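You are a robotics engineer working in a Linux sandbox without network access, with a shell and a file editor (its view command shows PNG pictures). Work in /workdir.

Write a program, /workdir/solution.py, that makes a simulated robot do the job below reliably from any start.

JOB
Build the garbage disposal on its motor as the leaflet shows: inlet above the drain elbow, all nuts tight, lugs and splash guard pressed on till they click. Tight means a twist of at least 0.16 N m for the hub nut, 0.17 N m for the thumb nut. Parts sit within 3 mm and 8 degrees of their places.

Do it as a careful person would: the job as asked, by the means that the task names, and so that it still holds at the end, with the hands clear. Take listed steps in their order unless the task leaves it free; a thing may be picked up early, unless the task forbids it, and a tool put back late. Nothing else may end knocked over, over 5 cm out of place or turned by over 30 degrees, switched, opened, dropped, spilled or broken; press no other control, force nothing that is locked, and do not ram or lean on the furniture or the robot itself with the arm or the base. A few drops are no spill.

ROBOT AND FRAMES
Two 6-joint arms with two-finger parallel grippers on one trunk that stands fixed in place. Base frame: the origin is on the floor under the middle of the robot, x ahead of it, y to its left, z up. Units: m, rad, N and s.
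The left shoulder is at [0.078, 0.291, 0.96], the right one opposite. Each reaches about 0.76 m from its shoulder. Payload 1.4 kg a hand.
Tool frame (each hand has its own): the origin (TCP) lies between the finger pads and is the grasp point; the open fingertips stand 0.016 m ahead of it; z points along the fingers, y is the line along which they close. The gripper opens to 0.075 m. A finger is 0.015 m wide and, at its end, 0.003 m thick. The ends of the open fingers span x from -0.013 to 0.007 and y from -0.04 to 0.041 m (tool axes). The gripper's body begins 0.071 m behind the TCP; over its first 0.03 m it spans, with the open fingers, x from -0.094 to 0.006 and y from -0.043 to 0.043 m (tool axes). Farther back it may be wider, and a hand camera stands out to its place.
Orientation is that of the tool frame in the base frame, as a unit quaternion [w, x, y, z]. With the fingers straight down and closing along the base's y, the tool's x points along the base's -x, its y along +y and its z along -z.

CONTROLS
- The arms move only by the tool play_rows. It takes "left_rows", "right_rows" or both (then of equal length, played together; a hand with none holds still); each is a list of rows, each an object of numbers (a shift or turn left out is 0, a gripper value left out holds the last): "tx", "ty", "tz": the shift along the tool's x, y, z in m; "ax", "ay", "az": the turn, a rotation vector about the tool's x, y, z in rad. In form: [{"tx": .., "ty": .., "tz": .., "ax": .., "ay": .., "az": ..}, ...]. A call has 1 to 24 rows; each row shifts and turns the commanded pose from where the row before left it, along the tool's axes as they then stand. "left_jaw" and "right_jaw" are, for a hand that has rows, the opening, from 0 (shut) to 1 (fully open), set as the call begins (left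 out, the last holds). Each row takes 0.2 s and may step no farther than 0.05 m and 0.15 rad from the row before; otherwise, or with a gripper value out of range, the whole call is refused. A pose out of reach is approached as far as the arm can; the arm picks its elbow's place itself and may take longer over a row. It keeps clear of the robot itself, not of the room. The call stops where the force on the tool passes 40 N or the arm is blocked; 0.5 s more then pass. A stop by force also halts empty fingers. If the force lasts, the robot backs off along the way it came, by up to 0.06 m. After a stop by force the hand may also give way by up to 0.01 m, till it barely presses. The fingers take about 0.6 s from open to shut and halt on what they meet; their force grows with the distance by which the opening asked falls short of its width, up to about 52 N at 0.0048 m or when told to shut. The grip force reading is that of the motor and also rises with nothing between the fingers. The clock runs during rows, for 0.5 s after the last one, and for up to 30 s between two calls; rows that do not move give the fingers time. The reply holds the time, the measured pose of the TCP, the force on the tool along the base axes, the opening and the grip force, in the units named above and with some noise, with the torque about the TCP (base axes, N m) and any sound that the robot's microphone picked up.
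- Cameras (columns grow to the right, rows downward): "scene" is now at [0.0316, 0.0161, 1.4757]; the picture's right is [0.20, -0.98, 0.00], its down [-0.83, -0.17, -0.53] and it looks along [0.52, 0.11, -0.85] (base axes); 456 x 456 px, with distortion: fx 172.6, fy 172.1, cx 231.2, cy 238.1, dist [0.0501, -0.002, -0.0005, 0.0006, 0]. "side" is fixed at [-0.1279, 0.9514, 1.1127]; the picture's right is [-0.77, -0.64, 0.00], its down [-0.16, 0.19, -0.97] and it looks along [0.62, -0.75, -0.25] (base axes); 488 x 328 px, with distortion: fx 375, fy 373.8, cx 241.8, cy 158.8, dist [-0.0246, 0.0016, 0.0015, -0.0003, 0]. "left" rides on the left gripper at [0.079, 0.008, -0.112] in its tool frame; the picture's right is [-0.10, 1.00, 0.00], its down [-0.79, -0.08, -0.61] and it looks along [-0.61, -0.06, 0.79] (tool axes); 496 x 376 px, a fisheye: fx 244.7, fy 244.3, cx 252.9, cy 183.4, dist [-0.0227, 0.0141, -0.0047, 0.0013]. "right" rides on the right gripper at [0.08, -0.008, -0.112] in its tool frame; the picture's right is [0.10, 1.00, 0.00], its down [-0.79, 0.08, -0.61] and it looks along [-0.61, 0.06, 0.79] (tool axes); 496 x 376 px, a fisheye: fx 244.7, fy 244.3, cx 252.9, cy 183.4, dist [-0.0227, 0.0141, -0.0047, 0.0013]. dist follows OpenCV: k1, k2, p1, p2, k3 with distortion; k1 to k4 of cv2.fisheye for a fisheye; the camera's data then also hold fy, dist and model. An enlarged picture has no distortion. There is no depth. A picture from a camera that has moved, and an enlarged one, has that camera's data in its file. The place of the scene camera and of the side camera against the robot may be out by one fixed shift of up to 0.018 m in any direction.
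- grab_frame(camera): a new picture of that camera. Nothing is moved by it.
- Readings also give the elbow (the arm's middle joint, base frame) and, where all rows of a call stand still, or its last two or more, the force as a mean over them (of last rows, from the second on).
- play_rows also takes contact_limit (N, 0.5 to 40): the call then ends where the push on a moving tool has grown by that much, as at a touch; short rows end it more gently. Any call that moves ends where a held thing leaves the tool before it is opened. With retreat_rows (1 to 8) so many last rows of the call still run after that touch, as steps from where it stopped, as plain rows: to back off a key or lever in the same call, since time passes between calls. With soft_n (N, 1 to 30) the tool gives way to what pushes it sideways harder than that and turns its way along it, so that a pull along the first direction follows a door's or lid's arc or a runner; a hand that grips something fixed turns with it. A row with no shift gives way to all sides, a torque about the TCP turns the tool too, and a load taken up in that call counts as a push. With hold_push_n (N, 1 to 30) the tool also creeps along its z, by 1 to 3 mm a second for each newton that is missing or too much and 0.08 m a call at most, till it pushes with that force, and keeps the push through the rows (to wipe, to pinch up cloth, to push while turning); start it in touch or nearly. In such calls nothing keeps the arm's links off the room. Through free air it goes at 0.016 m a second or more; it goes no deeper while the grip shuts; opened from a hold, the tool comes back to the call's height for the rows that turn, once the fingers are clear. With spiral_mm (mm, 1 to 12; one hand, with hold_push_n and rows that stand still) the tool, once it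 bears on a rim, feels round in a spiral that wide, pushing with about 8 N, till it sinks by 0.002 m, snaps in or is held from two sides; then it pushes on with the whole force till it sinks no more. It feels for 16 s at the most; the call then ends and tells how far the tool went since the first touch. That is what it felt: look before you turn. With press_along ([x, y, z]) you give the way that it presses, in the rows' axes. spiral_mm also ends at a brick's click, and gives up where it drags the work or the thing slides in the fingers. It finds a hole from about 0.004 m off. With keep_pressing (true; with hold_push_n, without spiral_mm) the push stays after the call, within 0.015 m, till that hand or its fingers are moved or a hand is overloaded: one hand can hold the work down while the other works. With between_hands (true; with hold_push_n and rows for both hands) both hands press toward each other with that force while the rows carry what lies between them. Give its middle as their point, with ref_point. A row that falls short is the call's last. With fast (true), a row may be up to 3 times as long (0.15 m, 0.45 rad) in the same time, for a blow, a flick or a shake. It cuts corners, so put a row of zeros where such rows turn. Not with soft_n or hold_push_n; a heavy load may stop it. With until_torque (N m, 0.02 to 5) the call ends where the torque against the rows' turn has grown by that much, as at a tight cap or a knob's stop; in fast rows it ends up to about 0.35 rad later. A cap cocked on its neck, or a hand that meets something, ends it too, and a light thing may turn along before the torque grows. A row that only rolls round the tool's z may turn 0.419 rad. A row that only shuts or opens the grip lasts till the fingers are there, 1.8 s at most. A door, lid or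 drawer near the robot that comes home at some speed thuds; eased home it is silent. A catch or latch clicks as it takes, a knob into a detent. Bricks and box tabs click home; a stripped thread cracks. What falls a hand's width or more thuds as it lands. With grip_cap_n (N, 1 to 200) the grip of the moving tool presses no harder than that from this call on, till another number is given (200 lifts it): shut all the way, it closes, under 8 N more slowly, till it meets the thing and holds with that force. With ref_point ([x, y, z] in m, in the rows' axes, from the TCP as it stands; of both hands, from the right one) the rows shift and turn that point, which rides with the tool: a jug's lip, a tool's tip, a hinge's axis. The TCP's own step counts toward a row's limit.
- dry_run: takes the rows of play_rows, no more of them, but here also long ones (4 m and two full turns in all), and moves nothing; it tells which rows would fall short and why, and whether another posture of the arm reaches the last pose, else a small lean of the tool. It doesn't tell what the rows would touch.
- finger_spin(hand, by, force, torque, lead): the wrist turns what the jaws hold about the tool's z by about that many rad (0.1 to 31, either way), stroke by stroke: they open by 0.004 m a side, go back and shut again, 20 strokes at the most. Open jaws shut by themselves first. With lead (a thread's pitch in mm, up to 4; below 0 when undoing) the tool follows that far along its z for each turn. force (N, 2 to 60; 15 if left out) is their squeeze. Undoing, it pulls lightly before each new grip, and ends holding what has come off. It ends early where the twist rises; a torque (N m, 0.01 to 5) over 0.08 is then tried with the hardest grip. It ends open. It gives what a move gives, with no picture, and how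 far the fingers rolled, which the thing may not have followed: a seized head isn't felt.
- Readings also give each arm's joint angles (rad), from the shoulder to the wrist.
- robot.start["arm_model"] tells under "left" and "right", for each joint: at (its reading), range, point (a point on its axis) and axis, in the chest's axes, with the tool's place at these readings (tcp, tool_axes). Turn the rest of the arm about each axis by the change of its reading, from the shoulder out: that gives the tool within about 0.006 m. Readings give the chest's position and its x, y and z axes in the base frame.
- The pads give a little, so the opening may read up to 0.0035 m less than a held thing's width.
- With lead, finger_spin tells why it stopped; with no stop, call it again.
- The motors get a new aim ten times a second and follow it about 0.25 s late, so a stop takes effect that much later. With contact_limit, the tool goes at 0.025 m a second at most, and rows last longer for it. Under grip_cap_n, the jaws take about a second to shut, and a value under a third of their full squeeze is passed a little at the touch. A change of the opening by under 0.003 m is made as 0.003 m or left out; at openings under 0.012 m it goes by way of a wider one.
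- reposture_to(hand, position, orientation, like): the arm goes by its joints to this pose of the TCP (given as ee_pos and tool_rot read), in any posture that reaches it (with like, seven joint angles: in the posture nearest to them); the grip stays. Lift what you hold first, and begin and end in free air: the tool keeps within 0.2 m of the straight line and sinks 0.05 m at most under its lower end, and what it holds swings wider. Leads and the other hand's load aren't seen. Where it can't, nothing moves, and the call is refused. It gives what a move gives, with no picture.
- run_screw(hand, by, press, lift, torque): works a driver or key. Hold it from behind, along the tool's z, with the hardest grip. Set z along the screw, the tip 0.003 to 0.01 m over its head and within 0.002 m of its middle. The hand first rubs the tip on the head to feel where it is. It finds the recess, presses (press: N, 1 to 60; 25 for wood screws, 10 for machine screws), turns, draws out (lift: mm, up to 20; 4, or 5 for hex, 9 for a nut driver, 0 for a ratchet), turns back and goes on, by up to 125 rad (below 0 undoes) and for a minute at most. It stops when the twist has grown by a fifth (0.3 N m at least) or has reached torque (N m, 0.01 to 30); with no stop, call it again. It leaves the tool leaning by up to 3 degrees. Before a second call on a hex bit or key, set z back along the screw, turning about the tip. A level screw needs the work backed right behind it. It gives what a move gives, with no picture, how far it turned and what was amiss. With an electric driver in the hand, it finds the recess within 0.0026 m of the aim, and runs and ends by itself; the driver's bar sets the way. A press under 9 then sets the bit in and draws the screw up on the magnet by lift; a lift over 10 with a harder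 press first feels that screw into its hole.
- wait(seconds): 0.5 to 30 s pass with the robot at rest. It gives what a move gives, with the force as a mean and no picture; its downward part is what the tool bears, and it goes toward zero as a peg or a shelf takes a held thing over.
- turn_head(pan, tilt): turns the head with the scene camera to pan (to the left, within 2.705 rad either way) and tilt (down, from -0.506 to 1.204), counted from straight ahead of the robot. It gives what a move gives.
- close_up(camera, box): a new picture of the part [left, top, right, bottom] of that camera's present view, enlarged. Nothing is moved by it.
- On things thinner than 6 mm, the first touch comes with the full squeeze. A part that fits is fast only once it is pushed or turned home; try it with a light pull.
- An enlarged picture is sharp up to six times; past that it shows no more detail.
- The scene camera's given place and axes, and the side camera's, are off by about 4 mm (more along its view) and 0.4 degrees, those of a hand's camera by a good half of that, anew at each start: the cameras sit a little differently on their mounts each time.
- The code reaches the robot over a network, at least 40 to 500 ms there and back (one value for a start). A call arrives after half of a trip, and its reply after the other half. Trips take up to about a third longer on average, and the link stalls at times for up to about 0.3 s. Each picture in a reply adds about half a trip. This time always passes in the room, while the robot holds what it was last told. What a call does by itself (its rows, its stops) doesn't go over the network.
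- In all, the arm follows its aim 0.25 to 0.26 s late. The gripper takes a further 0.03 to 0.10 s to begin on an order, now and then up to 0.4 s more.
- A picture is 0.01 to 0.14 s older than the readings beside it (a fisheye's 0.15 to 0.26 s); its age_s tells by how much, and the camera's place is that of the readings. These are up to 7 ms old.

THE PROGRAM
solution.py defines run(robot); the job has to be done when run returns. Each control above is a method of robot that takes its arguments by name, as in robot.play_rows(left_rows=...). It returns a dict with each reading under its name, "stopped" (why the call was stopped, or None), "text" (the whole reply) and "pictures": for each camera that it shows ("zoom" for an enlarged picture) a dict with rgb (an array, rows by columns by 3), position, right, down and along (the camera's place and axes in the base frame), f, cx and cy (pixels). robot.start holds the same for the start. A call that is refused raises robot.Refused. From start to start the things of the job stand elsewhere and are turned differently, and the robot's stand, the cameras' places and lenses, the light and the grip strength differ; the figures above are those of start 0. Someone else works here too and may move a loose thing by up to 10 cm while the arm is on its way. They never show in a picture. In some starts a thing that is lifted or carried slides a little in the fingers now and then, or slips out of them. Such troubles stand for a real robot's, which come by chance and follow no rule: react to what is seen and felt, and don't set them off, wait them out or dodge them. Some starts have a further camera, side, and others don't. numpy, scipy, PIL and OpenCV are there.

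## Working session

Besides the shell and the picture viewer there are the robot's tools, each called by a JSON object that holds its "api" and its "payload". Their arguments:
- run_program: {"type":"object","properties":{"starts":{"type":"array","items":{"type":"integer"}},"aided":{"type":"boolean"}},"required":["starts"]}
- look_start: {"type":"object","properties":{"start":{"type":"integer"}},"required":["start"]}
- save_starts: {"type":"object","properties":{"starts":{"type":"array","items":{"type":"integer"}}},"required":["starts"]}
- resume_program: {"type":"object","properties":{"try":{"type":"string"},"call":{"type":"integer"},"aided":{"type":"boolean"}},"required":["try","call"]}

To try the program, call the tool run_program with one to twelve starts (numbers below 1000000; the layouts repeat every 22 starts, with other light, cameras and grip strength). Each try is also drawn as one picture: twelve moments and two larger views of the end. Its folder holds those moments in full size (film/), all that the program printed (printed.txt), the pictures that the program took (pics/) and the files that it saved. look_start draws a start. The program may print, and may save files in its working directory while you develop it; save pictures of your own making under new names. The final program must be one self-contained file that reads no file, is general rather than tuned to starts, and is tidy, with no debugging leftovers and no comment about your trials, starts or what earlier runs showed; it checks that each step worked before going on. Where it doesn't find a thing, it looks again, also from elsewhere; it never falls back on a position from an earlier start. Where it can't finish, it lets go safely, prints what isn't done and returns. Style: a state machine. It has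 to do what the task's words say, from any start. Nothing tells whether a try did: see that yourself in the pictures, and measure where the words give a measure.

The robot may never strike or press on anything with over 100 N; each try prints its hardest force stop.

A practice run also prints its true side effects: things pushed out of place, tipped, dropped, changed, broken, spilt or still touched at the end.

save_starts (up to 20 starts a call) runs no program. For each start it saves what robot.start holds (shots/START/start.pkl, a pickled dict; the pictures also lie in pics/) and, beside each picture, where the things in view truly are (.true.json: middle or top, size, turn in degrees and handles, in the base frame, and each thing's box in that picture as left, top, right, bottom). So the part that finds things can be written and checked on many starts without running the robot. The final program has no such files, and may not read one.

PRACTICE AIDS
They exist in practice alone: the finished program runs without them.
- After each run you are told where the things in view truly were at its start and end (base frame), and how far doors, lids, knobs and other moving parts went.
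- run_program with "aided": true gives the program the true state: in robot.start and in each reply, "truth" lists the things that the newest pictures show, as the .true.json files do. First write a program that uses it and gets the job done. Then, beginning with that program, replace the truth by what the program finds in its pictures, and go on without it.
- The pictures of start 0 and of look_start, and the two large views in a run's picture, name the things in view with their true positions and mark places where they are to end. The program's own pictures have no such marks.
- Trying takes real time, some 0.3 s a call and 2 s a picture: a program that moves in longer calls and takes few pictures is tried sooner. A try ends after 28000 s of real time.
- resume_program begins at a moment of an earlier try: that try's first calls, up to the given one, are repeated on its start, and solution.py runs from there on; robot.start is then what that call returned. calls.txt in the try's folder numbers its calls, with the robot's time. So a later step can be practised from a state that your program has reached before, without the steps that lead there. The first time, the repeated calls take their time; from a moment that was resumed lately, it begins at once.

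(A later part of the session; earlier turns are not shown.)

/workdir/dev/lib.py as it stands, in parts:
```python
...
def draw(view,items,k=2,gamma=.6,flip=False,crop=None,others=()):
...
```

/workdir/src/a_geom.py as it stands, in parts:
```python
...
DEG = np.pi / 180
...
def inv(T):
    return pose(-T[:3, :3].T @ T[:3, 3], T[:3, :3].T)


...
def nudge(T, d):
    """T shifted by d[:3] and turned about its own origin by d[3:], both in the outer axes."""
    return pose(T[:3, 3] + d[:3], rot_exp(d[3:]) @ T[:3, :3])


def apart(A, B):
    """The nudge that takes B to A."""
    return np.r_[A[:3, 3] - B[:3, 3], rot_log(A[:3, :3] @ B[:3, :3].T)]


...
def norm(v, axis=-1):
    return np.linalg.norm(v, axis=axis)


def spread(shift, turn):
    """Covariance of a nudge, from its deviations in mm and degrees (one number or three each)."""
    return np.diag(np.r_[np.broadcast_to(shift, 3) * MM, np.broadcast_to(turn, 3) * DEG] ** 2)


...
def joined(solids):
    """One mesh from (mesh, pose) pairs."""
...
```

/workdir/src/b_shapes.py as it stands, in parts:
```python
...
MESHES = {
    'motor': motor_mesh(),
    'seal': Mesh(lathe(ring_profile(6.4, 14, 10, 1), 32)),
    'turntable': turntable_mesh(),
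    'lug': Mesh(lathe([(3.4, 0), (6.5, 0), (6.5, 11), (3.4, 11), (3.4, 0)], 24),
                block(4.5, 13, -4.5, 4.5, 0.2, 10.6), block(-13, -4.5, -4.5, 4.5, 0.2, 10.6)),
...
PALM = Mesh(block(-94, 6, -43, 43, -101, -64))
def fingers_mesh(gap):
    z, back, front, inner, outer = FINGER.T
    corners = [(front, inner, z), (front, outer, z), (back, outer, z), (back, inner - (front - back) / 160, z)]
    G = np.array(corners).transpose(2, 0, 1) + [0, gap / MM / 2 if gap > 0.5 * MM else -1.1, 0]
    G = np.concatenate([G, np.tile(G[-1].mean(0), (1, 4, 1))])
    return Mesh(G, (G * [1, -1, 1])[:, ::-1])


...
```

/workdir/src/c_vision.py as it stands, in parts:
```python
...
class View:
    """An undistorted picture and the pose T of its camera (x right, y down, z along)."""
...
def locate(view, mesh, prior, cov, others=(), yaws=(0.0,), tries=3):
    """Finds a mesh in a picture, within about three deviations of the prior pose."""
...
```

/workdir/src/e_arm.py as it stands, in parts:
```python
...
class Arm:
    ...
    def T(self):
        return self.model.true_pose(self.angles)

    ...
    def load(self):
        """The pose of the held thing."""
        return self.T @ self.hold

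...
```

```bash
cd /workdir && cat src/e_arm.py src/f_plan.py src/h_skills.py
```

```text
# ---------------------------------------------------------------- one arm with its hand and camera

FULL_GAP = 0.075
ROW_KEYS = ('tx', 'ty', 'tz', 'ax', 'ay', 'az')


class Setback(Exception):
    """A step did not work out; the job goes on by looking and trying again."""


class Arm:
    """Poses are true ones, as far as the calibration knows them. Moves are relative to where the hand has got to."""

    def __init__(self, robot, name):
        self.robot, self.name, self.side = robot, name, SIDES[name]
        self.base = arm_base(self.side)
        self.held = self.hold = None
        self.sounds = []
        self.take(robot.start)
        self.model = Calibration(self.side, self.read)
        self.lens = robot.start['pictures'][name]
        self.mount = inv(self.read) @ camera_pose(self.lens)

    def take(self, reply):
        w, x, y, z = reply[self.name + '_tool_rot']
        self.read = pose(reply[self.name + '_ee_pos'], Rotation.from_quat([x, y, z, w]).as_matrix())
        self.angles = solve_arm(self.read, self.side)[0]
        self.gap = reply[self.name + '_finger_gap']
        self.reply = reply
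        return reply

    @property
    def T(self):
        return self.model.true_pose(self.angles)

    @property
    def load(self):
        """The pose of the held thing."""
        return self.T @ self.hold

    def spare(self, T):
        return self.model.angles(T)[1]

    # ---- moving

    def play(self, rows, gap=None, **options):
        """Plays rows of six numbers, in as many calls as they need."""
        if gap is not None:
            options[self.name + '_jaw'] = float(np.clip(gap / FULL_GAP, 0, 1))
        rows = [dict(zip(ROW_KEYS, map(float, row))) for row in rows]
        for first in range(0, len(rows), 24):
            self.take(self.robot.play_rows(**{self.name + '_rows': rows[first:first + 24]}, **options))
            if self.reply['stopped']:
                break
        return self.reply

    def rows_through(self, postures, step):
        """Rows that lead the hand through a list of joint angles."""
        rows, here = [], self.read
        for a in postures:
            d = apart(chain(a, self.side)[2], here)
            n = int(np.ceil(max(norm(d[:3]) / step, norm(d[3:]) / 0.145, 1e-6)))
            for _ in range(n):
                there = nudge(here, d / n)
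                D = inv(here) @ there
                rows.append(np.r_[D[:3, 3], rot_log(D[:3, :3])])
                here = there
        return rows

    def move(self, *poses, step=0.025, rest=0, **options):
        """Goes in straight lines through the poses, by at most step a row."""
        rows = self.rows_through([self.model.angles(T)[0] for T in poses], step)
        return self.play(rows + [np.zeros(6)] * rest, **options)

    def shift(self, d, **options):
        return self.move(shifted(self.T, d), **options)

    def settle(self, T, within=1.0 * MM, tries=3, **options):
        """Goes to T and makes up for what the soft joints fall short by."""
        for _ in range(tries):
            self.move(T, **options)
            options.pop('gap', None)
            miss = apart(T, self.T)
            if norm(miss[:3]) < within and norm(miss[3:]) < 1.0 * DEG + within / 0.3:
                break

    def jaws(self, gap, force=200.0):
        rows = 1 + int(abs(gap - self.gap) / 0.03) + (4 if force < 200 else 1 if gap == 0 else 0)
        return self.play([np.zeros(6)] * rows, gap=gap, grip_cap_n=force)

    # ---- seeing

    def own_solids(self):
        T = self.T
        return [(fingers_mesh(self.gap), T), (PALM, T), PLATFORM_SOLID]

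    def wide_view(self):
        picture = self.robot.grab_frame(camera=self.name)['pictures'][self.name]
        rgb, f, cx, cy = straightened(picture)
        return View(rgb, self.T @ self.mount, f, cx, cy)

    def close_view(self, centre, radius):
        eye = self.T @ self.mount
        box = box_round(self.lens, apply(inv(eye), centre), radius)
        picture = self.robot.close_up(camera=self.name, box=box)['pictures']['zoom']
        return View(picture['rgb'], eye, picture['f'], picture['cx'], picture['cy'])

    def find_fingers(self):
        """Measures how the camera sits against the open fingers."""
        T = self.T
        view = self.close_view(apply(T, (0, 0, -0.02)), 0.075)
        fit = locate(view, fingers_mesh(self.gap), T, carried(spread(2.5, 0.2), view.T[:3, 3], T[:3, 3]), [(PALM, T)])
        note('fingers', self.name, fit.score, apart(inv(fit.T) @ view.T, self.mount))  #DBG
        if fit.score > 0.45:
            self.mount = inv(fit.T) @ view.T
        return fit.score > 0.45

    def find_self(self, things):
        """Improves the calibration by a view of things whose places are known."""
        view, T = self.wide_view(), self.T
        hand = pose(T[:3, 3])
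        solids = [(t.kind.mesh, inv(hand) @ t.T) for t in things
                  if t is not self.held and view.inside(view.project(t.at), -30)]
        if len(solids) < 2:
            return False
        scene = joined(solids)
        scene.middle, scene.radius = apply(view.T, (0, 0, 0.25)) - T[:3, 3], 0.15
        doubt = self.model.doubt(self.angles)
        unsure = doubt[3:, 3:].trace() > (2.5 * DEG) ** 2
        others = self.own_solids() + ([(self.held.kind.mesh, self.load)] if self.held else [])
        fit = locate(view, scene, hand, 2 * doubt, others, np.array([0, -3, 3, -6, 6]) * DEG if unsure else (0,))
        fit = refine(view, scene, fit.T, hand, spread(20, 5), others, (3, 1.5))
        note('self', self.name, fit.score, fit.points, apart(hand @ inv(fit.T) @ T, T))  #DBG
        if fit.score < 0.5 or fit.points < 120:
            return False
        self.model.learn(self.angles, hand @ inv(fit.T) @ T, 3 * fit.cov)
        return True


# ---------------------------------------------------------------- keeping clear

def hand_points():
    """Points on the hand in the tool frame (with the fingers shut), and the side that each moves to as they open."""
    points = []
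    for z in (16, 11, 5, -3, -13, -24, -34, -46, -63):
        back, front, inner, outer = (np.interp(z, FINGER[:, 0], column) for column in FINGER.T[1:])
        for x in np.linspace(back, front, 2 + int((front - back) / 9)):
            points += [(x, s * y, z, s) for s in (1, -1) for y in (inner, outer)]
    points += [(x, y, z, 0) for x in np.linspace(-94, 6, 6) for y in np.linspace(-44, 44, 5) for z in (-64, -100)]
    points += [(-44 + 34 * np.cos(a), 34 * np.sin(a), z, 0) for a in np.arange(8) * np.pi / 4 for z in (-135, -170, -200)]
    points += [(x, y, z, 0) for x in (30, 55, 72, 98) for y in (-18, 18) for z in (-106, -134)]
    points = np.array(points, float)
    return points[:, :3] * MM, np.outer(points[:, 3], (0, 0.5, 0))


HAND_POINTS, HAND_OPENING = hand_points()
LINE_OF_SIGHT = np.linspace((0.079, 0, -0.112), (0.02, 0, 0), 12)
PLATFORM = np.array([[-0.08, -0.44, 0.80], [0.166, 0.44, 0.86]])
PLATFORM_SOLID = (Mesh(block(*(PLATFORM.T.ravel() / MM))), np.eye(4))


class Obstacles:
    """The bulk of some things, the table and the robot's platform."""

    def __init__(self, things):
        tubes = []
        for thing in things:
            t = thing.kind.tubes
            if lean_of(thing.T) > 12 * DEG:
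                X = apply(thing.T, thing.kind.points)
                middle = X.mean(0)
                tubes.append([[*middle[:2], 0, norm((X - middle)[:, :2]).max(), X[:, 2].min(), X[:, 2].max()]])
            else:
                middles = apply(thing.T, np.c_[t[:, :2], t[:, 4]])
                tubes.append(np.c_[middles[:, :2], t[:, 2:4], middles[:, 2], middles[:, 2] + t[:, 5] - t[:, 4]])
        self.tubes = np.concatenate(tubes) if tubes else np.zeros((0, 6))

    def distance(self, X, most=0.04):
        """How near the points come to a thing or the platform."""
        t = self.tubes
        if X[:, 0].min() < PLATFORM[1, 0] + most:
            most = min(most, norm(np.maximum(np.maximum(PLATFORM[0] - X, X - PLATFORM[1]), 0)).min())
        lo, hi = X.min(0) - most, X.max(0) + most
        t = t[(t[:, 5] > lo[2]) & (t[:, :2] + t[:, 3:4] > lo[:2]).all(1) & (t[:, :2] - t[:, 3:4] < hi[:2]).all(1)]
        if not len(t):
            return most
        X = X[X[:, 2] <= t[:, 5].max() + most]
        r = np.hypot(X[:, :1] - t[:, 0], X[:, 1:2] - t[:, 1])
        out = np.maximum(r - t[:, 3], np.where(t[:, 2] > 0, t[:, 2] - r, -1))
        over = np.maximum(X[:, 2:] - t[:, 5], t[:, 4] - X[:, 2:])
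        d = np.hypot(np.maximum(out, 0), np.maximum(over, 0)) + np.minimum(np.maximum(out, over), 0)
        return min(d.min(), most)

    def room(self, T, gap, load=None):
        """How near the hand at T, and the points of its load in the tool frame, come to a thing or the table."""
        X = HAND_POINTS + gap * HAND_OPENING
        X = apply(T, X if load is None else np.concatenate([X, load]))
        return min(self.distance(X), X[:, 2].min() - TABLE_Z + 4 * MM)


def posture_near(arm, T):
    """Joint angles for T, or for a pose near it that is in easy reach."""
    a = arm.model.angles(T)[0]
    stretch = max(-1.0 - a[2], 0)
    a += stretch * np.array([0, -0.5, 1, -0.5, 0, 0])
    return np.clip(a, LIMITS[:, 0] + 0.03, LIMITS[:, 1] - 0.03)


def drawn_in(arm, T, radius):
    """T drawn toward the arm's base till its wrist is within the radius."""
    knuckle = (apply(T, FINGERS_DOWN @ HAND) - arm.base) * (1, 1, 0)
    return shifted(T, knuckle * min(radius / norm(knuckle) - 1, 0))


def way_to(arm, goal, obstacles, gap):
    """The shortest of a few ways to the goal that keeps clear of the things, as a list of joint angles."""
    start = arm.T
    load = apply(arm.hold, arm.held.kind.points) if arm.held else None
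    first, last = arm.angles, arm.model.angles(goal)[0]
    ends = [(T[:3, 3], obstacles.room(T, gap, load)) for T in (start, goal)]
    routes = [[first, last]]
    for z in np.arange(min(start[2, 3], goal[2, 3]) + 0.03, 1.16, 0.03):
        high = [raised(T, max(z - T[2, 3], 0)) for T in (start, goal)]
        over = [posture_near(arm, T) for T in high]
        routes.append([first, *over, last])
        for radius in (0.27, 0.19):
            inside = [posture_near(arm, drawn_in(arm, T, radius)) for T in high]
            routes += [[first, over[0], *inside, over[1], last], [first, *inside, last]]

    def rows_needed(a, b):
        d = apart(chain(a, arm.side)[2], chain(b, arm.side)[2])
        return max(norm(d[:3]) / 0.036, norm(d[3:]) / 0.125, np.abs(a - b).max() / 0.15)

    def lack(route, enough):
        worst = 0
        for a, b in zip(route, route[1:]):
            for share in np.linspace(0, 1, 2 + int(2 * rows_needed(a, b)))[1:]:
                T = arm.model.true_pose(a + share * (b - a))
                wanted = min(0.022, *(room - 1.5 * MM + 0.25 * norm(T[:3, 3] - p) for p, room in ends))
                worst = max(worst, wanted - obstacles.room(T, gap, load))
                if worst >= enough:
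                    return worst
        return worst

    routes.sort(key=lambda route: sum(map(rows_needed, route, route[1:])))
    best, least = None, 0.012
    for route in routes:
        missing = lack(route, least)
        if missing < least:
            best, least = route, missing
        if least <= 0:
            break
    if best is None:
        raise Setback('no clear way for the %s arm' % arm.name)
    postures = []
    for a, b in zip(best, best[1:]):
        if np.abs(a - b).max() > 1e-4:
            postures += list(np.linspace(a, b, 1 + int(np.ceil(rows_needed(a, b))))[1:])
    return postures or [last]


# ---------------------------------------------------------------- choosing grips

def awkwardness(arm, T, gap, rise, obstacles, spare=4 * MM):
    """What speaks against having the hand at T, and up to rise above it; infinite where it can't be."""
    a, left = arm.model.angles(T)
    if left > spare:
        left = min(left, arm.spare(raised(T, rise)))
    if left <= spare:
        return np.inf
    room = min(obstacles.room(raised(T, h), gap) for h in (0, 0.4 * rise, rise))
    if room < 1.5 * MM:
        return np.inf
    view = obstacles.distance(apply(raised(T, rise / 2), LINE_OF_SIGHT))
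    return (2 * np.exp((spare - left) / 0.008) + 3 * np.exp((1.5 * MM - room) / 0.004)
            + 4 * np.clip(1 - view / 0.016, 0, 1) + 0.12 * a[5] ** 2 + 0.5 * a[4] ** 2)


class Transfer:
    """Which arm takes a thing by which grip and opening, and to which pose."""

    def __init__(self, arm, grip, goal, cost):
        self.arm, self.grip, self.goal, self.cost = arm, grip, goal, cost


class Planner:
    """Weighs the ways to take one thing from place to place among the others."""

    def __init__(self, arms, thing, things):
        self.arms, self.thing = arms, thing
        self.obstacles = Obstacles([t for t in things if t is not thing])
        self.known = {}

    def rate(self, arm, T, gap, rise, spare):
        key = (arm.name, gap, rise, spare, (np.round(T[:3], 4) + 0.0).tobytes())
            self.known[key] = awkwardness(arm, T, gap, rise, self.obstacles, spare)

    def best(self, source, goals, rise=0.02, tilt=10 * DEG, fussy=1.0, exact=False):
        """The best transfer from the source pose to one of the goals, or None."""
        kind, best = self.thing.kind, None
        for arm in self.arms:
            if max(norm((T[:3, 3] - arm.base)[:2]) for T in (source, goals[0])) > 0.7 + kind.radius:
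                continue
            for grip in kind.grips:
                cost = fussy * abs(grip.tilt - tilt)
                if best and cost > best.cost:
                    continue
                cost += self.rate(arm, source @ grip.T, grip.width + 0.014, kind.height - grip.floor + 0.02, 3 * MM)
                for goal in goals:
                    if cost < (best.cost if best else np.inf):
                        total = cost + self.rate(arm, goal @ grip.T, grip.width + 0.006, rise, (8 if exact else 3) * MM)
                        if total < (best.cost if best else np.inf):
                            best = Transfer(arm, grip, goal, total)
        return best


def turns(T, period):
    """T and its like poses; with no period, T at many headings."""
    return [T @ flat(0, 0, 0, a) for a in np.arange(0, 2 * np.pi - 1e-6, period or 15 * DEG)]


# ---------------------------------------------------------------- handling things

class Seat:
    """Where a part goes: on which thing, at which pose in that thing's frame, and how far above it the fit begins."""

    def __init__(self, name, on, at, entries, period=0, yaw=0):
        self.name, self.on, self.period = name, on, period * DEG
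        self.T = flat(*(np.array(at) * MM), yaw * DEG)
        self.entries = [e * MM for e in entries]


class Bench:
    """The arms, what is known of the things, and the basic ways to move them."""

    def __init__(self, robot):
        self.robot = robot
        self.arms = [Arm(robot, name) for name in SIDES]
        self.things = []

    def named(self, name):
        return [t for t in self.things if t.name == name]

    @property
    def motor(self):
        return self.named('motor')[0]

    def others(self, *left_out):
        return [t for t in self.things if t not in left_out]

    # ---- getting about

    def travel(self, arm, goal, gap=None):
        """Takes the hand to the goal through free air."""
        obstacles = Obstacles(self.others(arm.held))
        postures = way_to(arm, goal, obstacles, max(gap or 0, arm.gap))
        reply = arm.play(arm.rows_through(postures, 0.048) + [np.zeros(6)], gap)
        note('travel', arm.name, len(postures), goal, apart(goal, arm.T))  #DBG
        if reply['stopped']:
            raise Setback('the %s arm was stopped on its way' % arm.name)

    def park(self, arm):
        away = arm.side * 0.6
        home = pose(arm.base + 0.17 * heading(away) + 0.04 * UP, tool_axes(away))
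        if norm(arm.T[:3, 3] - home[:3, 3]) > 0.03:
            self.travel(arm, home)

    def make_way(self, arm):
        for other in self.arms:
            if other is not arm:
                self.park(other)

    # ---- seeing with the hand

    def near_solids(self, arm, thing):
        """What may hide a thing from the hand's camera."""
        solids = [t.solid for t in self.others(thing, arm.held) if norm((t.at - thing.at)[:2]) < 0.2]
        return solids + arm.own_solids() + ([(arm.held.kind.mesh, arm.load)] if arm.held not in (None, thing) else [])

    def sight(self, arm, thing):
        """The pose of a loose thing as this hand's camera sees it."""
        kind = thing.kind
        view = arm.close_view(apply(thing.T, kind.mesh.middle), kind.mesh.radius + 0.012)
        cov = carried(arm.model.doubt(arm.angles), arm.T[:3, 3], thing.at) + spread((3, 3, 0), (0, 0, 4))
        yaws = np.arange(-0.5, 0.5, 8 * DEG / kind.period) * kind.period if 0 < kind.period < 1.1 else (0,)
        fit = locate(view, kind.mesh, thing.T, cov, self.near_solids(arm, thing), yaws)
        note('sight', thing.name, fit.score, fit.points, apart(fit.T, thing.T)); shot(view, [(kind.mesh, fit.T)], 'sight ' + thing.name, self.near_solids(arm, thing))  #DBG
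        if fit.score < 0.4:
            raise Setback('the %s is not where it was' % thing.name)
        return fit.T

    def measure_hold(self, arm, shift=2.0, turn=3.0):
        """Measures how the thing sits in the fingers."""
        mesh, load, T = arm.held.kind.mesh, arm.load, arm.T
        view = arm.close_view(apply(load, mesh.middle), mesh.radius + 0.008)
        axes = np.kron(np.eye(2), T[:3, :3])
        cov = carried(axes @ spread((shift, 0.4, shift), (turn / 2, turn, turn)) @ axes.T, apply(T, (0, 0, 0.01)), load[:3, 3])
        fit = locate(view, mesh, load, cov, arm.own_solids())
        note('hold', arm.held.name, fit.score, fit.points, axes.T @ apart(fit.T, load), 'sd', axes.T @ np.sqrt(np.diag(fit.cov))); shot(view, [(mesh, fit.T)], 'hold ' + arm.held.name, arm.own_solids())  #DBG
        if fit.score > 0.35:
            arm.hold = inv(T) @ fit.T
        return fit.score > 0.35

    # ---- taking and leaving

    def pick(self, arm, thing, grip, force=200.0):
        self.make_way(arm)
        opening = grip.width + 0.014
        over = thing.kind.height - grip.floor
        self.travel(arm, raised(thing.T @ grip.T, over + 0.02), max(opening, 0.036))
        arm.find_self(self.things)
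        seen = self.sight(arm, thing)
        grasp = seen @ grip.T
        arm.settle(raised(grasp, over + 0.004), gap=opening)
        arm.settle(grasp, step=0.012, tries=2)
        note('at grasp', apart(grasp, arm.T))  #DBG
        before = arm.T
        arm.jaws(0, force)
        note('gap', arm.gap, arm.reply[arm.name + '_finger_force'], apart(arm.T, before))  #DBG
        if not grip.width - 0.005 < arm.gap < grip.width + 0.004:
            arm.jaws(opening)
            arm.shift((over + 0.02) * UP)
            raise Setback('the fingers missed the %s' % thing.name)
        arm.held, arm.hold = thing, inv(before) @ seen
        arm.hold[1, 3] = inv(grip.T)[1, 3]
        arm.shift(0.025 * UP, step=0.012)

    def let_go(self, arm, opening, rise):
        thing = arm.held
        thing.T, arm.held = arm.load, None
        arm.jaws(opening)
        arm.shift(rise * UP, step=0.015)

    def put_down(self, arm, goal, grip):
        thing = arm.held
        self.travel(arm, raised(goal, 0.02) @ inv(arm.hold))
        self.measure_hold(arm)
        arm.settle(raised(goal, 0.004) @ inv(arm.hold), 1.5 * MM, 2)
        arm.shift((goal[2, 3] - arm.load[2, 3] - 3 * MM) * UP, step=0.004)
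        self.let_go(arm, grip.width + 0.012, thing.kind.height - grip.floor + 0.02)
        thing.T = level(thing.T, TABLE_Z)
        thing.T = level(self.sight(arm, thing), TABLE_Z)

    # ---- fitting

    def assembly(self):
        """The motor with what can be seen of the fitted parts, as one mesh in the motor's frame."""
        parts = [t for t in self.things if t.fitted]
        if any(t.name == 'hopper' for t in parts):
            parts = [t for t in parts if t.name not in ('seal', 'turntable', 'lug', 'hub nut', 'grind ring')]
        return joined([(t.kind.mesh, inv(self.motor.T) @ t.T) for t in [self.motor, *parts]]), parts

    def see_assembly(self, arm, focus, hiding=(), rough=False):
        """A view round a point of the assembly, and the change that takes known poses to the ones seen there."""
        motor, mesh = self.motor, self.assembly()[0]
        view = arm.close_view(focus, 0.095)
        others = arm.own_solids() + list(hiding) + ([(arm.held.kind.mesh, arm.load)] if arm.held else [])
        cov = carried(arm.model.doubt(arm.angles) * 2, arm.T[:3, 3], motor.at) + spread((2, 2, 0), (0, 0, 1))
        mesh.middle, mesh.radius = apply(inv(motor.T), focus), 0.06
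        fit = locate(view, mesh, motor.T, cov, others, tries=2)
        note('assembly', fit.score, fit.points, apart(fit.T @ pose(mesh.middle), motor.T @ pose(mesh.middle))); shot(view, [(mesh, fit.T)] + ([(arm.held.kind.mesh, arm.load)] if arm.held else []), 'assembly', arm.own_solids())  #DBG
        if fit.score < 0.35:
            raise Setback('the motor is not where it was')
        return view, fit.T @ inv(motor.T)

    def see_seat(self, arm, seat, goal):
        """The pose in which the held part is to end, as the hand's camera sees it."""
        top = goal[:3, 3] + (seat.entries[0] - 0.015) * UP
        view, change = self.see_assembly(arm, (top + np.r_[self.motor.at[:2], top[2]]) / 2)
        return change @ goal

    def line_up(self, arm, seat, goal, height, tries=5):
        for _ in range(tries):
            target = raised(self.see_seat(arm, seat, goal), height)
            if seat.period == 0:
                target = target @ flat(0, 0, 0, yaw_of(inv(target) @ arm.load))
            miss = apart(target, arm.load)
            note('miss', miss)  #DBG
            if norm(miss[:2]) < 0.4 * MM and abs(miss[2]) < 1.5 * MM and norm(miss[3:]) < 1.0 * DEG:
                break
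            arm.settle(target @ inv(arm.hold), 0.4 * MM)
            note('   left', apart(target, arm.load))  #DBG
        return raised(target, -height)

    def sink(self, arm, bottom, beyond=3 * MM):
        """Lowers the held part to a height, a little at a time; tells by how much it stayed above it."""
        aim = arm.load[2, 3]
        while aim > bottom - beyond + 1e-4:
            step = min(0.008, aim - bottom + beyond)
            arm.shift(-step * UP, step=0.003)
            aim -= step
            note('  sink', (arm.load[2, 3] - bottom) * 1e3, (aim - bottom) * 1e3, arm.load, arm.reply[arm.name + '_force'])  #DBG
            if arm.load[2, 3] - aim > 0.005:
                break
        return arm.load[2, 3] - bottom
```

```bash
cd /workdir && cat dev/harness.py dev/x1.py dev/tail.py dev/fake.py dev/lib.py build.sh lg.sh dev/mont.py; ls runs; ls shots | head -30; ls shots/0 shots/0/pics
```

```text
# ================================================================ development harness
import pickle, json, os, sys, time, glob, traceback
np.set_printoptions(precision=2, suppress=True, linewidth=200)
CFG = json.load(open('/workdir/dev/cfg.json'))
LOG = open('log.txt', 'w', buffering=1)
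CLOCK = {'t': 0.0, 'n': 0, 'real': time.time(), 'truth': None}
def _fmt(x):
    if isinstance(x, np.ndarray) and x.shape == (6,): return '[' + ' '.join('%.1f' % v for v in x[:3] * 1e3) + ' | ' + ' '.join('%.1f' % v for v in x[3:] / DEG) + ']'
    if isinstance(x, np.ndarray) and x.shape == (4, 4): return '(%.1f %.1f %.1f y%.0f l%.1f)' % (*(x[:3, 3] * 1e3), yaw_of(x) / DEG, lean_of(x) / DEG)
    if isinstance(x, np.ndarray) and x.ndim == 1 and len(x) <= 3: return '[' + ' '.join('%.1f' % v for v in x * 1e3) + ']'
    if isinstance(x, (float, np.floating)): return '%.3g' % x
    return str(x)
def note(*a): print('%d %.0f' % (CLOCK['n'], CLOCK['t']), *map(_fmt, a), file=LOG)
def shot(view, items, tag, others=()):
    im = (255 * (view.rgb[..., ::-1] / 255.) ** .6).astype(np.uint8)
    for n, (m, T) in enumerate(items):
        try: X = outline(view, m, T, [it for j, it in enumerate(items) if j != n] + list(others), 250)[0]
        except Exception: continue
        for u in view.project(apply(T, X)):
            cv2.circle(im, (int(round(u[0] * 16)), int(round(u[1] * 16))), 11, [(0, 0, 255), (0, 200, 0), (255, 255, 0), (255, 0, 255)][n % 4], -1, cv2.LINE_AA, 4)
    os.makedirs('ov', exist_ok=True)
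    cv2.imwrite('ov/%04d_%s.jpg' % (CLOCK['n'], tag.replace(' ', '')), im)
    if CFG.get('keep'): pickle.dump(dict(rgb=view.rgb, T=view.T, f=view.f, c=view.c, items=[T for m, T in items], tag=tag, truth=CLOCK['truth'], others=[(next((k for k, v in MESHES.items() if v is m), 'palm' if m is PALM else 'platform' if m is PLATFORM_SOLID[0] else float(2 * (m.ends[0, 0, 1] - .0039))), T) for m, T in others]), open('ov/%04d_%s.pkl' % (CLOCK['n'], tag.replace(' ', '')), 'wb'))
class Spy:
    def __init__(s, robot): s.robot = robot; s.start = robot.start; s.Refused = robot.Refused; CLOCK['t'] = robot.start['t']; CLOCK['truth'] = robot.start.get('truth'); s.calls = open('spy.txt', 'w', buffering=1)
    def __getattr__(s, name):
        def call(**kw):
            r = getattr(s.robot, name)(**kw); CLOCK['n'] += 1; CLOCK['t'] = r.get('t', CLOCK['t'])
            if r.get('truth'): CLOCK['truth'] = r['truth']
            print(CLOCK['n'], name, {k: (len(v) if k.endswith('rows') else v) for k, v in kw.items()}, '\n   ', r['text'].replace('\n', '; '), file=s.calls)
            if r.get('stopped'): note('STOPPED', r['stopped'][:160])
            return r
        return call
KIND = {'disposal motor': 'motor', 'shaft seal': 'seal', 'chamber gasket': 'gasket', 'disposal hopper': 'hopper', 'disposal stopper': 'stopper', 'swivel lug': 'lug'}
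def tkind(t): return KIND.get(t['name'], t['name'])
def tpose(t):
    k = tkind(t); y = np.radians(t['yaw']); o = np.array({'motor': (11, 0), 'hopper': (-13.5, 0), 'mounting ring': (0, -2.5)}.get(k, (0, 0)) + (0,)) * MM
    c = np.array(t['centre']) - rot(2, y) @ o
    return flat(c[0], c[1], t['foot_top_z'][0], y + (30 * DEG if k == 'mounting ring' else 0))
def truth_of(name): return [(t['centre'], t['foot_top_z'], t['yaw'], t['tilt']) for t in CLOCK['truth'] or [] if tkind(t) == name]
class _P(pickle.Pickler):
    def persistent_id(s, o):
        if isinstance(o, Spy): return ('robot',)
        if isinstance(o, type) and o.__module__ == Arm.__module__: return ('cls', o.__name__)
        if isinstance(o, Kind): return ('kind', o.name)
def checkpoint(job, tag):
    os.makedirs('ck', exist_ok=True); note('== CHECKPOINT', tag, 'real %.0f cpu %.0f' % (time.time() - CLOCK['real'], time.process_time()))
    with open('ck/%04d.pkl' % CLOCK['n'], 'wb') as f: _P(f).dump(job)
def restore(spy):
    src, n = CFG['resume']; CLOCK['n'] = n
    class U(pickle.Unpickler):
        def persistent_load(s, k): return spy if k[0] == 'robot' else KINDS[k[1]] if k[0] == 'kind' else globals()[k[1]]
    return U(open('/workdir/runs/%s/ck/%04d.pkl' % (src, n), 'rb')).load()
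def boot(robot):
    spy=Spy(robot)
    if robot.start['t']>0: return restore(spy)
    b=Bench(spy)
    b.things=[Thing(tkind(t),tpose(t)) for t in robot.start['truth'] if tkind(t) in KINDS]
    for a in b.arms:
        a.find_fingers();a.find_self(b.things)
    for a in b.arms:
        for az,r,z,yaw,tilt in ((-.3,.36,.98,.9,.1),(.2,.40,1.0,-1.,.2)):
            b.travel(a,pose(a.base+r*heading(az*a.side)+(z-.96)*UP,tool_axes((az+yaw)*a.side,tilt)));a.find_self(b.things)
        b.park(a)
    checkpoint(b,'boot');return b
def fit_part(b,thing,seat,on,force=200.,tilt=10*DEG,fussy=1):
    goals=turns(on.T@seat.T,seat.period)
    tr=Planner(b.arms,thing,b.things).best(thing.T,goals,seat.entries[0]+.015,tilt,fussy,True)
    arm=tr.arm;note('plan',thing.name,arm.name,tr.grip.tilt/DEG,tr.cost,arm.model.angles(tr.goal@tr.grip.T))
    b.pick(arm,thing,tr.grip,force)
    b.travel(arm,raised(tr.goal,seat.entries[0]+.015)@inv(arm.hold))
    b.measure_hold(arm)
    g=b.line_up(arm,seat,tr.goal,seat.entries[0]+.003)
    checkpoint(b,'lined '+thing.name)
    left=b.sink(arm,g[2,3]);note('left',left*1e3)
    b.see_assembly(arm,g[:3,3]);note('truth',truth_of(thing.name),truth_of('motor'))
    return arm,tr,g
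def finish(b,arm,tr,g):
    thing=arm.held
    b.let_go(arm,tr.grip.width+.006,.04)
    view,ch=b.see_assembly(arm,tr.goal[:3,3],[thing.solid])
    T=ch@tr.goal;T=T@flat(0,0,0,yaw_of(inv(T)@thing.T))
    f=locate(view,thing.kind.mesh,raised(T,.003),spread((1,1,8),(3,3,3)),arm.own_solids()+[(b.assembly()[0],ch@b.motor.T)])
    shot(view,[(thing.kind.mesh,f.T)],'done',arm.own_solids())
    note('RESULT',thing.name,f.score,apart(f.T,T),truth_of(thing.name))
    thing.T=inv(ch)@f.T;thing.fitted=True
    checkpoint(b,'done '+thing.name)
def run(robot):
    b=boot(robot)
    finish(b,*fit_part(b,b.named('seal')[0],Seat('seal','motor',(0,0,127),(35,25)),b.motor,5.))
    finish(b,*fit_part(b,b.named('turntable')[0],Seat('turntable','motor',(0,0,137),(25,15)),b.motor))
_run = run
def run(robot):
    try: _run(robot)
    except Exception: note('CRASH', ''.join(traceback.format_exc().splitlines(True)[-7:]))
# dry run of solution.py against a crude kinematic stand-in, to catch slips of the pen
import runpy,pickle,json,os,sys,numpy as np
os.makedirs('/tmp/fk',exist_ok=True);os.chdir('/tmp/fk')
G=runpy.run_path('/workdir/solution.py');G=G['run'].__globals__
s=int(sys.argv[1]);st=pickle.load(open(f'/workdir/shots/{s}/start.pkl','rb'));st['truth']=json.load(open(f'/workdir/shots/{s}/pics/000_scene.true.json'))['things']
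Rot=G['Rotation']
class R:
    class Refused(Exception): pass
    def __init__(s):
        s.start=st;s.r=dict(st);s.r['stopped']=None
    def play_rows(s,**k):
        for h in('left','right'):
            if h+'_rows' not in k: continue
            w,x,y,z=s.r[h+'_tool_rot'];M=Rot.from_quat([x,y,z,w]).as_matrix();p=np.array(s.r[h+'_ee_pos'])
            assert 1<=len(k[h+'_rows'])<=24
            for row in k[h+'_rows']:
                t=np.array([row.get(c,0) for c in('tx','ty','tz')]);a=np.array([row.get(c,0) for c in('ax','ay','az')])
                assert np.linalg.norm(t)<=.05*(3 if k.get('fast') else 1) and (np.linalg.norm(a)<=.15*(3 if k.get('fast') else 1) or abs(a[2])<=.419),row
                p=p+M@t;M=M@Rot.from_rotvec(a).as_matrix();s.r['t']+=.2
            q=Rot.from_matrix(M).as_quat();s.r[h+'_tool_rot']=[q[3],*q[:3]];s.r[h+'_ee_pos']=list(p)
            if h+'_jaw' in k: s.r[h+'_finger_gap']=k[h+'_jaw']*.075 or G.get('FAKE_W',0)
        s.r['t']+=.7;return dict(s.r)
    def wait(s,**k): return dict(s.r)
    turn_head=finger_spin=wait
    def grab_frame(s,camera): return dict(text='',pictures={camera:st['pictures'][camera]})
    def close_up(s,camera,box): return dict(text='',pictures={'zoom':st['pictures'][camera]})
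G['locate']=lambda v,m,T,cov,*a,**k:G['Fit'](T,G['spread'](.3,.1),.8,300)
G['refine']=lambda v,m,T,*a,**k:G['Fit'](T,G['spread'](.3,.1),.8,300)
G['shot']=lambda *a,**k:None
_p=G['Bench'].pick
def pick(b,arm,thing,grip,*a,**k): G['FAKE_W']=grip.width-.001;return _p(b,arm,thing,grip,*a,**k)
G['Bench'].pick=pick
G['run'](R())
import os,pickle,glob,json,time,sys
os.environ.setdefault('OMP_NUM_THREADS','1');os.environ.setdefault('OPENBLAS_NUM_THREADS','1')
for _f in ('a_geom','b_shapes','c_vision','d_kin'): exec(compile(open(f'/workdir/src/{_f}.py').read(),_f,'exec'))
np.set_printoptions(precision=2,suppress=True,linewidth=170)
from mont import mont
def mkview(p,T=None): return View(p['rgb'],camera_pose(p) if T is None else T,p['f'],p['cx'],p['cy'])
def draw(view,items,k=2,gamma=.6,flip=False,crop=None,others=()):
    im=(255*(view.rgb[...,::-1]/255.)**gamma).astype(np.uint8)
    im=cv2.resize(im,None,fx=k,fy=k,interpolation=cv2.INTER_CUBIC)
    U=[]
    for n,(m,T) in enumerate(items):
        X=outline(view,m,T,[it for j,it in enumerate(items) if j!=n]+list(others),500)[0]
        for u in (view.project(apply(T,X))+.5)*k-.5:
            cv2.circle(im,(int(round(u[0]*16)),int(round(u[1]*16))),14,[(0,0,255),(0,255,0),(255,255,0),(255,0,255)][n%4],-1,cv2.LINE_AA,4);
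            if n==0:U.append(u)
    if crop and len(U):
        U=np.array(U);c=(U.max(0)+U.min(0))/2;h=(U.max(0)-U.min(0)).max()/2*crop
        im=cv2.getRectSubPix(im,(int(2*h),int(2*h)),tuple(map(float,c)))
    return im[::-1,::-1].copy() if flip else im
KIND={'disposal motor':'motor','shaft seal':'seal','chamber gasket':'gasket','disposal hopper':'hopper','disposal stopper':'stopper','swivel lug':'lug'}
def tkind(t): return KIND.get(t['name'],t['name'])
def tpose(t):
    k=tkind(t);y=np.radians(t['yaw']);o=np.array({'motor':(11,0),'hopper':(-13.5,0),'mounting ring':(0,-2.5)}.get(k,(0,0))+(0,))*MM
    c=np.array(t['centre'])-rot(2,y)@o
    return flat(c[0],c[1],t['foot_top_z'][0],y+(30*DEG if k=='mounting ring' else 0))
#!/bin/bash
# build.sh dev [extra files] | final
cd /workdir
if [ "$1" = final ]; then cat src/*.py | grep -v '#DBG' > solution.py; else shift; cat src/*.py dev/harness.py "$@" dev/tail.py > solution.py; fi
python3 -m pyflakes solution.py 2>/dev/null | grep -v 'imported but unused'; python3 -c "compile(open('solution.py').read(),'s','exec')"
#!/bin/bash
cd /workdir; d=${D:-$(ls -d runs/* | tail -1)}; grep -v -e ' self ' -e ' travel ' -e ' fingers ' $d/log.txt
import sys,cv2,numpy as np
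def mont(files,cols,size,out,label=True):
    ims=[]
    for f in files:
        im=cv2.imread(f) if isinstance(f,str) else f
        k=size/max(im.shape[:2]); im=cv2.resize(im,None,fx=k,fy=k,interpolation=cv2.INTER_CUBIC if k>1 else cv2.INTER_AREA)
        c=np.zeros((size,size,3),np.uint8); c[:min(size,im.shape[0]),:min(size,im.shape[1])]=im[:size,:size]
        if label and isinstance(f,str): cv2.putText(c,f.split('/')[-1][:-4],(3,14),0,0.45,(0,255,255),1)
        ims.append(c)
    while len(ims)%cols: ims.append(np.zeros_like(ims[0]))
    cv2.imwrite(out,np.vstack([np.hstack(ims[i:i+cols]) for i in range(0,len(ims),cols)]))
if __name__=='__main__':
    mont(sys.argv[3:],int(sys.argv[1]),int(sys.argv[2]),'/workdir/view/a.png')
003_start1
004_start1
005_start1
006_start14
006_start18
006_start21
007_start14
008_start14
009_start14
010_start14
011_start13
011_start4
012_start14
012_start18
012_start33
013_start14
014_start14
015_start14
016_start14
0
1
10
11
12
13
14
15
16
17
18
19
2
20
21
3
4
5
6
7
8
9
shots/0:
pics
start.pkl

shots/0/pics:
000_left.json
000_left.png
000_left.true.json
000_right.json
000_right.png
000_right.true.json
000_scene.json
000_scene.png
000_scene.true.json
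000_side.json
000_side.png
000_side.true.json
```

View /workdir/start0/pics/000_scene.png

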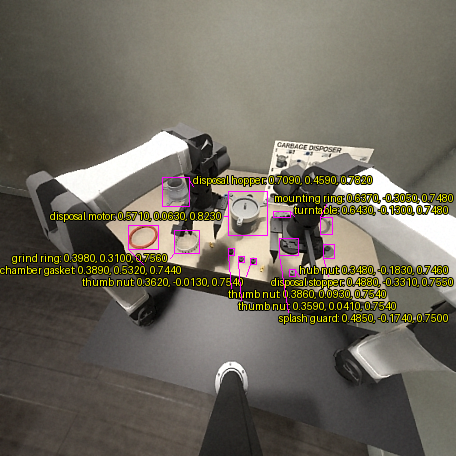

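```bash
cd /workdir && ls runs/016_start14 runs/016_start14/ov && D=runs/016_start14 ./lg.sh | cut -c1-200 | head -90; cat runs/016_start14/printed.txt | tail -30 | cut -c1-600
```

```text
runs/016_start14:
calls.txt
ck
film
film.png
log.txt
ov
pics
printed.txt
solution.py
spy.txt

runs/016_start14/ov:
0017_sightseal.jpg
0017_sightseal.pkl
0026_holdseal.jpg
0026_holdseal.pkl
0027_assembly.jpg
0027_assembly.pkl
0031_assembly.jpg
0031_assembly.pkl
0035_assembly.jpg
0035_assembly.pkl
0039_assembly.jpg
0039_assembly.pkl
0043_assembly.jpg
0043_assembly.pkl
0048_assembly.jpg
0048_assembly.pkl
0051_assembly.jpg
0051_assembly.pkl
0051_done.jpg
0051_done.pkl
0054_sightturntable.jpg
0054_sightturntable.pkl
0063_holdturntable.jpg
0063_holdturntable.pkl
0064_assembly.jpg
0064_assembly.pkl
0068_assembly.jpg
0068_assembly.pkl
0072_assembly.jpg
0072_assembly.pkl
0077_assembly.jpg
0077_assembly.pkl
0080_assembly.jpg
0080_assembly.pkl
0080_done.jpg
0080_done.pkl
14 23 plan seal left 10 3.36 (array([-0.05,  0.54, -0.07, -0.6 , -0.  , -0.13]), np.float64(0.0990662270773755))
17 26 sight seal 0.682 747 [-0.7 0.7 0.3 | 0.2 0.1 0.0]
22 32 at grasp [-0.6 -0.7 0.7 | -0.0 0.3 0.0]
23 34 gap 0.0248 5.7 [-1.2 -0.8 -0.9 | -0.0 0.4 -0.3]
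26 41 hold seal 0.454 607 [-4.8 -0.1 4.2 | -0.6 -2.1 0.8] sd [-0.1 0.1 -0.1 | -0.2 0.1 -0.7]
27 41 assembly 0.777 453 [0.9 -1.3 0.7 | -0.1 -0.4 0.4]
27 41 miss [-6.2 -3.6 -13.2 | -0.6 2.3 -0.0]
30 45    left [0.6 0.4 1.0 | -0.1 -0.2 0.3]
31 45 assembly 0.773 448 [0.7 -0.8 1.1 | 0.1 -0.2 0.5]
31 45 miss [0.4 0.9 1.4 | 0.0 -0.1 0.0]
34 48    left [-0.4 0.1 -0.4 | 0.1 0.4 -0.1]
35 48 assembly 0.779 448 [0.9 -0.1 1.5 | 0.0 -0.4 0.7]
35 48 miss [-0.1 0.8 -0.1 | 0.0 0.2 0.0]
38 51    left [-0.6 -0.8 -0.4 | 0.2 0.0 -0.1]
39 51 assembly 0.776 453 [0.9 0.8 0.6 | -0.1 -0.3 0.7]
39 51 miss [-0.7 0.2 -1.3 | 0.2 0.0 0.0]
42 55    left [-0.8 -1.3 -1.3 | 0.1 0.2 -0.4]
43 55 assembly 0.775 445 [0.7 0.7 0.8 | 0.0 -0.2 0.7]
43 55 miss [-1.0 -1.5 -1.1 | 0.1 0.3 0.0]
46 58    left [1.1 0.6 3.2 | -0.0 -0.2 0.2]
46 58 == CHECKPOINT lined seal real 115 cpu 3
47 60   sink 31.9 26.8 (451.4 286.9 899.6 y-118 l0.4) [4.0, 0.7, 3.2]
47 60 left 31.9
48 60 assembly 0.773 408 [0.7 -1.0 0.9 | 0.1 -0.2 0.4]
48 60 truth [([0.447, 0.289, 0.907], [0.902, 0.913], -118.0, 2)] [([0.452, 0.276, 0.823], [0.74, 0.905], -88.0, 0)]
51 62 assembly 0.766 469 [0.6 -0.5 0.7 | 0.1 -0.3 0.4]
51 62 RESULT seal 0.305 [-1.9 -0.5 -3.4 | -3.9 -7.0 0.4] [([0.42, 0.287, 0.871], [0.866, 0.876], -65.0, 180)]
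51 62 == CHECKPOINT done seal real 126 cpu 3
51 62 plan turntable left 10 0.676 (array([-0.05,  0.53, -0.1 , -0.55, -0.  , -0.13]), np.float64(0.09431733494605782))
54 66 sight turntable 0.839 579 [0.1 0.1 1.8 | -0.1 -0.3 0.5]
59 72 at grasp [0.1 -0.5 0.7 | -0.0 -0.0 -0.3]
60 74 gap 0.0254 52.9 [-0.1 0.3 -0.9 | -0.2 -0.2 -0.0]
63 79 hold turntable 0.83 535 [-0.1 0.0 -0.8 | 0.1 0.1 -0.1] sd [-0.1 0.0 -0.1 | -0.1 0.1 -0.1]
64 79 assembly 0.796 330 [0.6 0.4 1.0 | 0.1 -0.4 0.5]
64 79 miss [-1.0 0.4 -14.6 | 0.4 -0.5 0.0]
67 82    left [-0.5 -0.3 -0.4 | -0.3 0.1 0.0]
68 82 assembly 0.784 340 [0.5 -0.3 1.0 | 0.1 -0.3 0.4]
68 82 miss [-0.7 -1.0 -0.4 | -0.3 0.3 -0.0]
71 86    left [-0.3 0.4 0.1 | -0.1 0.2 0.0]
72 86 assembly 0.767 339 [0.7 -1.1 0.7 | 0.1 -0.4 0.4]
72 86 miss [0.0 -0.4 -0.2 | -0.1 0.1 -0.0]
72 86 == CHECKPOINT lined turntable real 179 cpu 5
73 88   sink 21.8 20.2 (452.3 286.1 899.5 y-73 l0.5) [-0.6, 0.5, 0.2]
74 89   sink 15.5 12.2 (452.7 285.4 893.3 y-73 l0.8) [1.3, -0.4, -0.6]
75 91   sink 8.81 4.16 (451.8 286.1 886.5 y-73 l0.7) [-0.1, -0.4, -1.0]
76 92   sink 1.34 -3 (452.0 286.2 879.1 y-73 l0.8) [0.0, -0.3, -0.3]
76 92 left 1.34
77 92 assembly 0.752 359 [0.6 -0.6 0.3 | -0.0 -0.2 0.4]
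77 92 truth [([0.452, 0.286, 0.886], [0.877, 0.895], -73.0, 1)] [([0.452, 0.276, 0.823], [0.74, 0.905], -88.0, 0)]
80 95 assembly 0.763 421 [0.5 -0.6 0.4 | -0.0 -0.2 0.3]
80 95 RESULT turntable 0.783 [-1.0 0.2 -1.2 | -0.0 4.6 0.1] [([0.452, 0.287, 0.882], [0.87, 0.895], -73.0, 4)]
80 95 == CHECKPOINT done turntable real 202 cpu 6
```

View /workdir/runs/016_start14/ov/0026_holdseal.jpg

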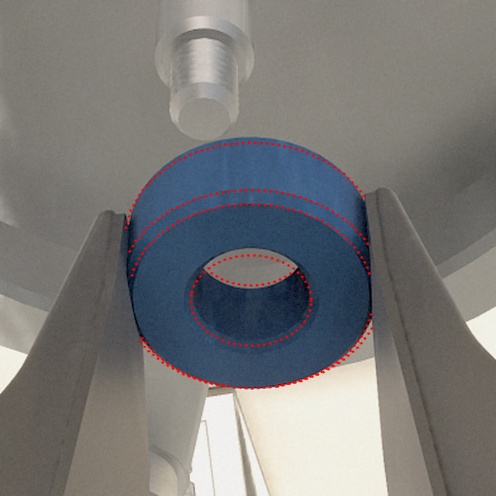

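```bash
cd /workdir && python3 -c "
import json
d=json.load(open('shots/0/pics/000_scene.true.json'))
print({k:v for k,v in d.items() if k!='things'})
for t in d['things']:
    if 'motor' in t['name'] or 'leaf' in t['name'] or 'table' == t['name']: print(t)
print([t['name'] for t in d['things']])
"
cat > dev/s1.py <<'E'
from lib import *
d=pickle.load(open('/workdir/runs/016_start14/ov/0026_holdseal.pkl','rb'))
v=View(d['rgb'],d['T'],d['f'],*d['c'])
oth=[(fingers_mesh(k) if isinstance(k,float) else PALM if k=='palm' else None,T) for k,T in d['others']]
oth=[o for o in oth if o[0] is not None];Tt=oth[0][1]
T0=d['items'][0];ax=np.kron(np.eye(2),Tt[:3,:3])
T0=nudge(T0,-ax@np.array([-4.8e-3,0,4.2e-3,-.6*DEG,-2.1*DEG,.8*DEG]))
print(inv(Tt)@T0)
res=[]
for sy in (.86,.89,.92,.95,1):
  for sx in (1,1.03,1.06,1.09,1.12):
    m=joined([(MESHES['seal'],np.eye(4))]);R=T0[:3,:3].T@Tt[:3,1];R[2]=0;R/=norm(R);Q=np.array([-R[1],R[0],0])
    S=np.eye(3)+(sy-1)*np.outer(R,R)+(sx-1)*np.outer(Q,Q)
    m.quads=m.quads@S;m.ends=m.ends@S
    f=locate(v,m,T0,ax@spread((1.5,.4,1.5),(1.5,3,3))@ax.T,oth)
    res.append((f.score,sy,sx,m,f));print(sy,sx,'%.2f'%f.score,ax.T@apart(f.T,T0)*[1e3,1e3,1e3,57,57,57])
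b=max(res,key=lambda r:r[0])
cv2.imwrite('/workdir/view/a.png',draw(v,[(b[3],b[4].T)],k=1.5,others=oth))
E
cd dev && python3 s1.py
```

```text
{'time_s': 0.0}
{'name': 'disposal motor', 'centre': [0.571, 0.063, 0.823], 'size': [0.233, 0.185, 0.165], 'yaw': -5.0, 'tilt': 0, 'foot_top_z': [0.74, 0.905], 'box': [228, 191, 267, 235]}
['disposal motor', 'shaft seal', 'turntable', 'grind ring', 'chamber gasket', 'disposal hopper', 'mounting ring', 'disposal stopper', 'swivel lug', 'swivel lug', 'hub nut', 'thumb nut', 'thumb nut', 'thumb nut', 'splash guard']
[[ 0.26 -0.95 -0.18  0.  ]
 [-0.97 -0.26 -0.   -0.  ]
 [-0.04  0.17 -0.98  0.02]
 [ 0.    0.    0.    1.  ]]
0.86 1 0.48 [ 3.93  0.51 -8.09  0.74  3.29 -2.51]
0.86 1.03 0.42 [ 3.2   0.49 -6.84  0.98  4.22 -2.89]
0.86 1.06 0.48 [ 4.75  0.42 -8.77  1.27  6.67 -3.38]
0.86 1.09 0.35 [ 2.1   0.09 -4.81  2.26  6.26 -1.55]
0.86 1.12 0.47 [ 5.19  0.32 -9.06  1.83  9.35 -3.77]
0.89 1 0.53 [ 1.3   0.35 -4.41  0.36  1.53 -1.52]
0.89 1.03 0.52 [ 1.8   0.27 -4.82  0.77  3.44 -2.66]
0.89 1.06 0.52 [ 2.05  0.21 -4.94  1.05  5.02 -3.27]
0.89 1.09 0.43 [ 0.66  0.26 -2.79  1.09  5.41 -3.08]
0.89 1.12 0.50 [ 2.46  0.13 -5.13  1.52  7.8  -3.71]
0.92 1 0.68 [-0.98  0.23 -1.18  0.15  0.12  0.1 ]
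0.92 1.03 0.59 [-1.21  0.17 -0.64  0.29  1.43  0.14]
0.92 1.06 0.56 [-0.67  0.14 -1.1   0.51  3.31 -0.36]
0.92 1.09 0.55 [-0.26  0.08 -1.43  0.79  4.98 -1.52]
0.92 1.12 0.51 [-0.27  0.08 -1.25  0.86  6.21 -1.06]
0.95 1 0.59 [-2.29  0.14  0.76 -0.05 -0.5   0.69]
0.95 1.03 0.68 [-2.97  0.05  1.93  0.14  0.49  1.03]
0.95 1.06 0.66 [-3.41 -0.02  2.74  0.24  1.59  0.91]
0.95 1.09 0.58 [-3.31 -0.07  2.84  0.39  3.06  0.42]
0.95 1.12 0.55 [-2.89 -0.13  2.49  0.67  4.69 -0.72]
1 1 0.45 [-4.    0.04  3.16 -0.69 -1.45  0.55]
1 1.03 0.47 [-3.81  0.02  3.22 -0.37  0.34  1.29]
1 1.06 0.51 [-4.98 -0.12  5.09 -0.16  1.01  1.16]
1 1.09 0.59 [-6.32 -0.26  7.22  0.11  1.48  2.22]
1 1.12 0.66 [-6.86 -0.34  8.16  0.19  2.43  1.99]
```

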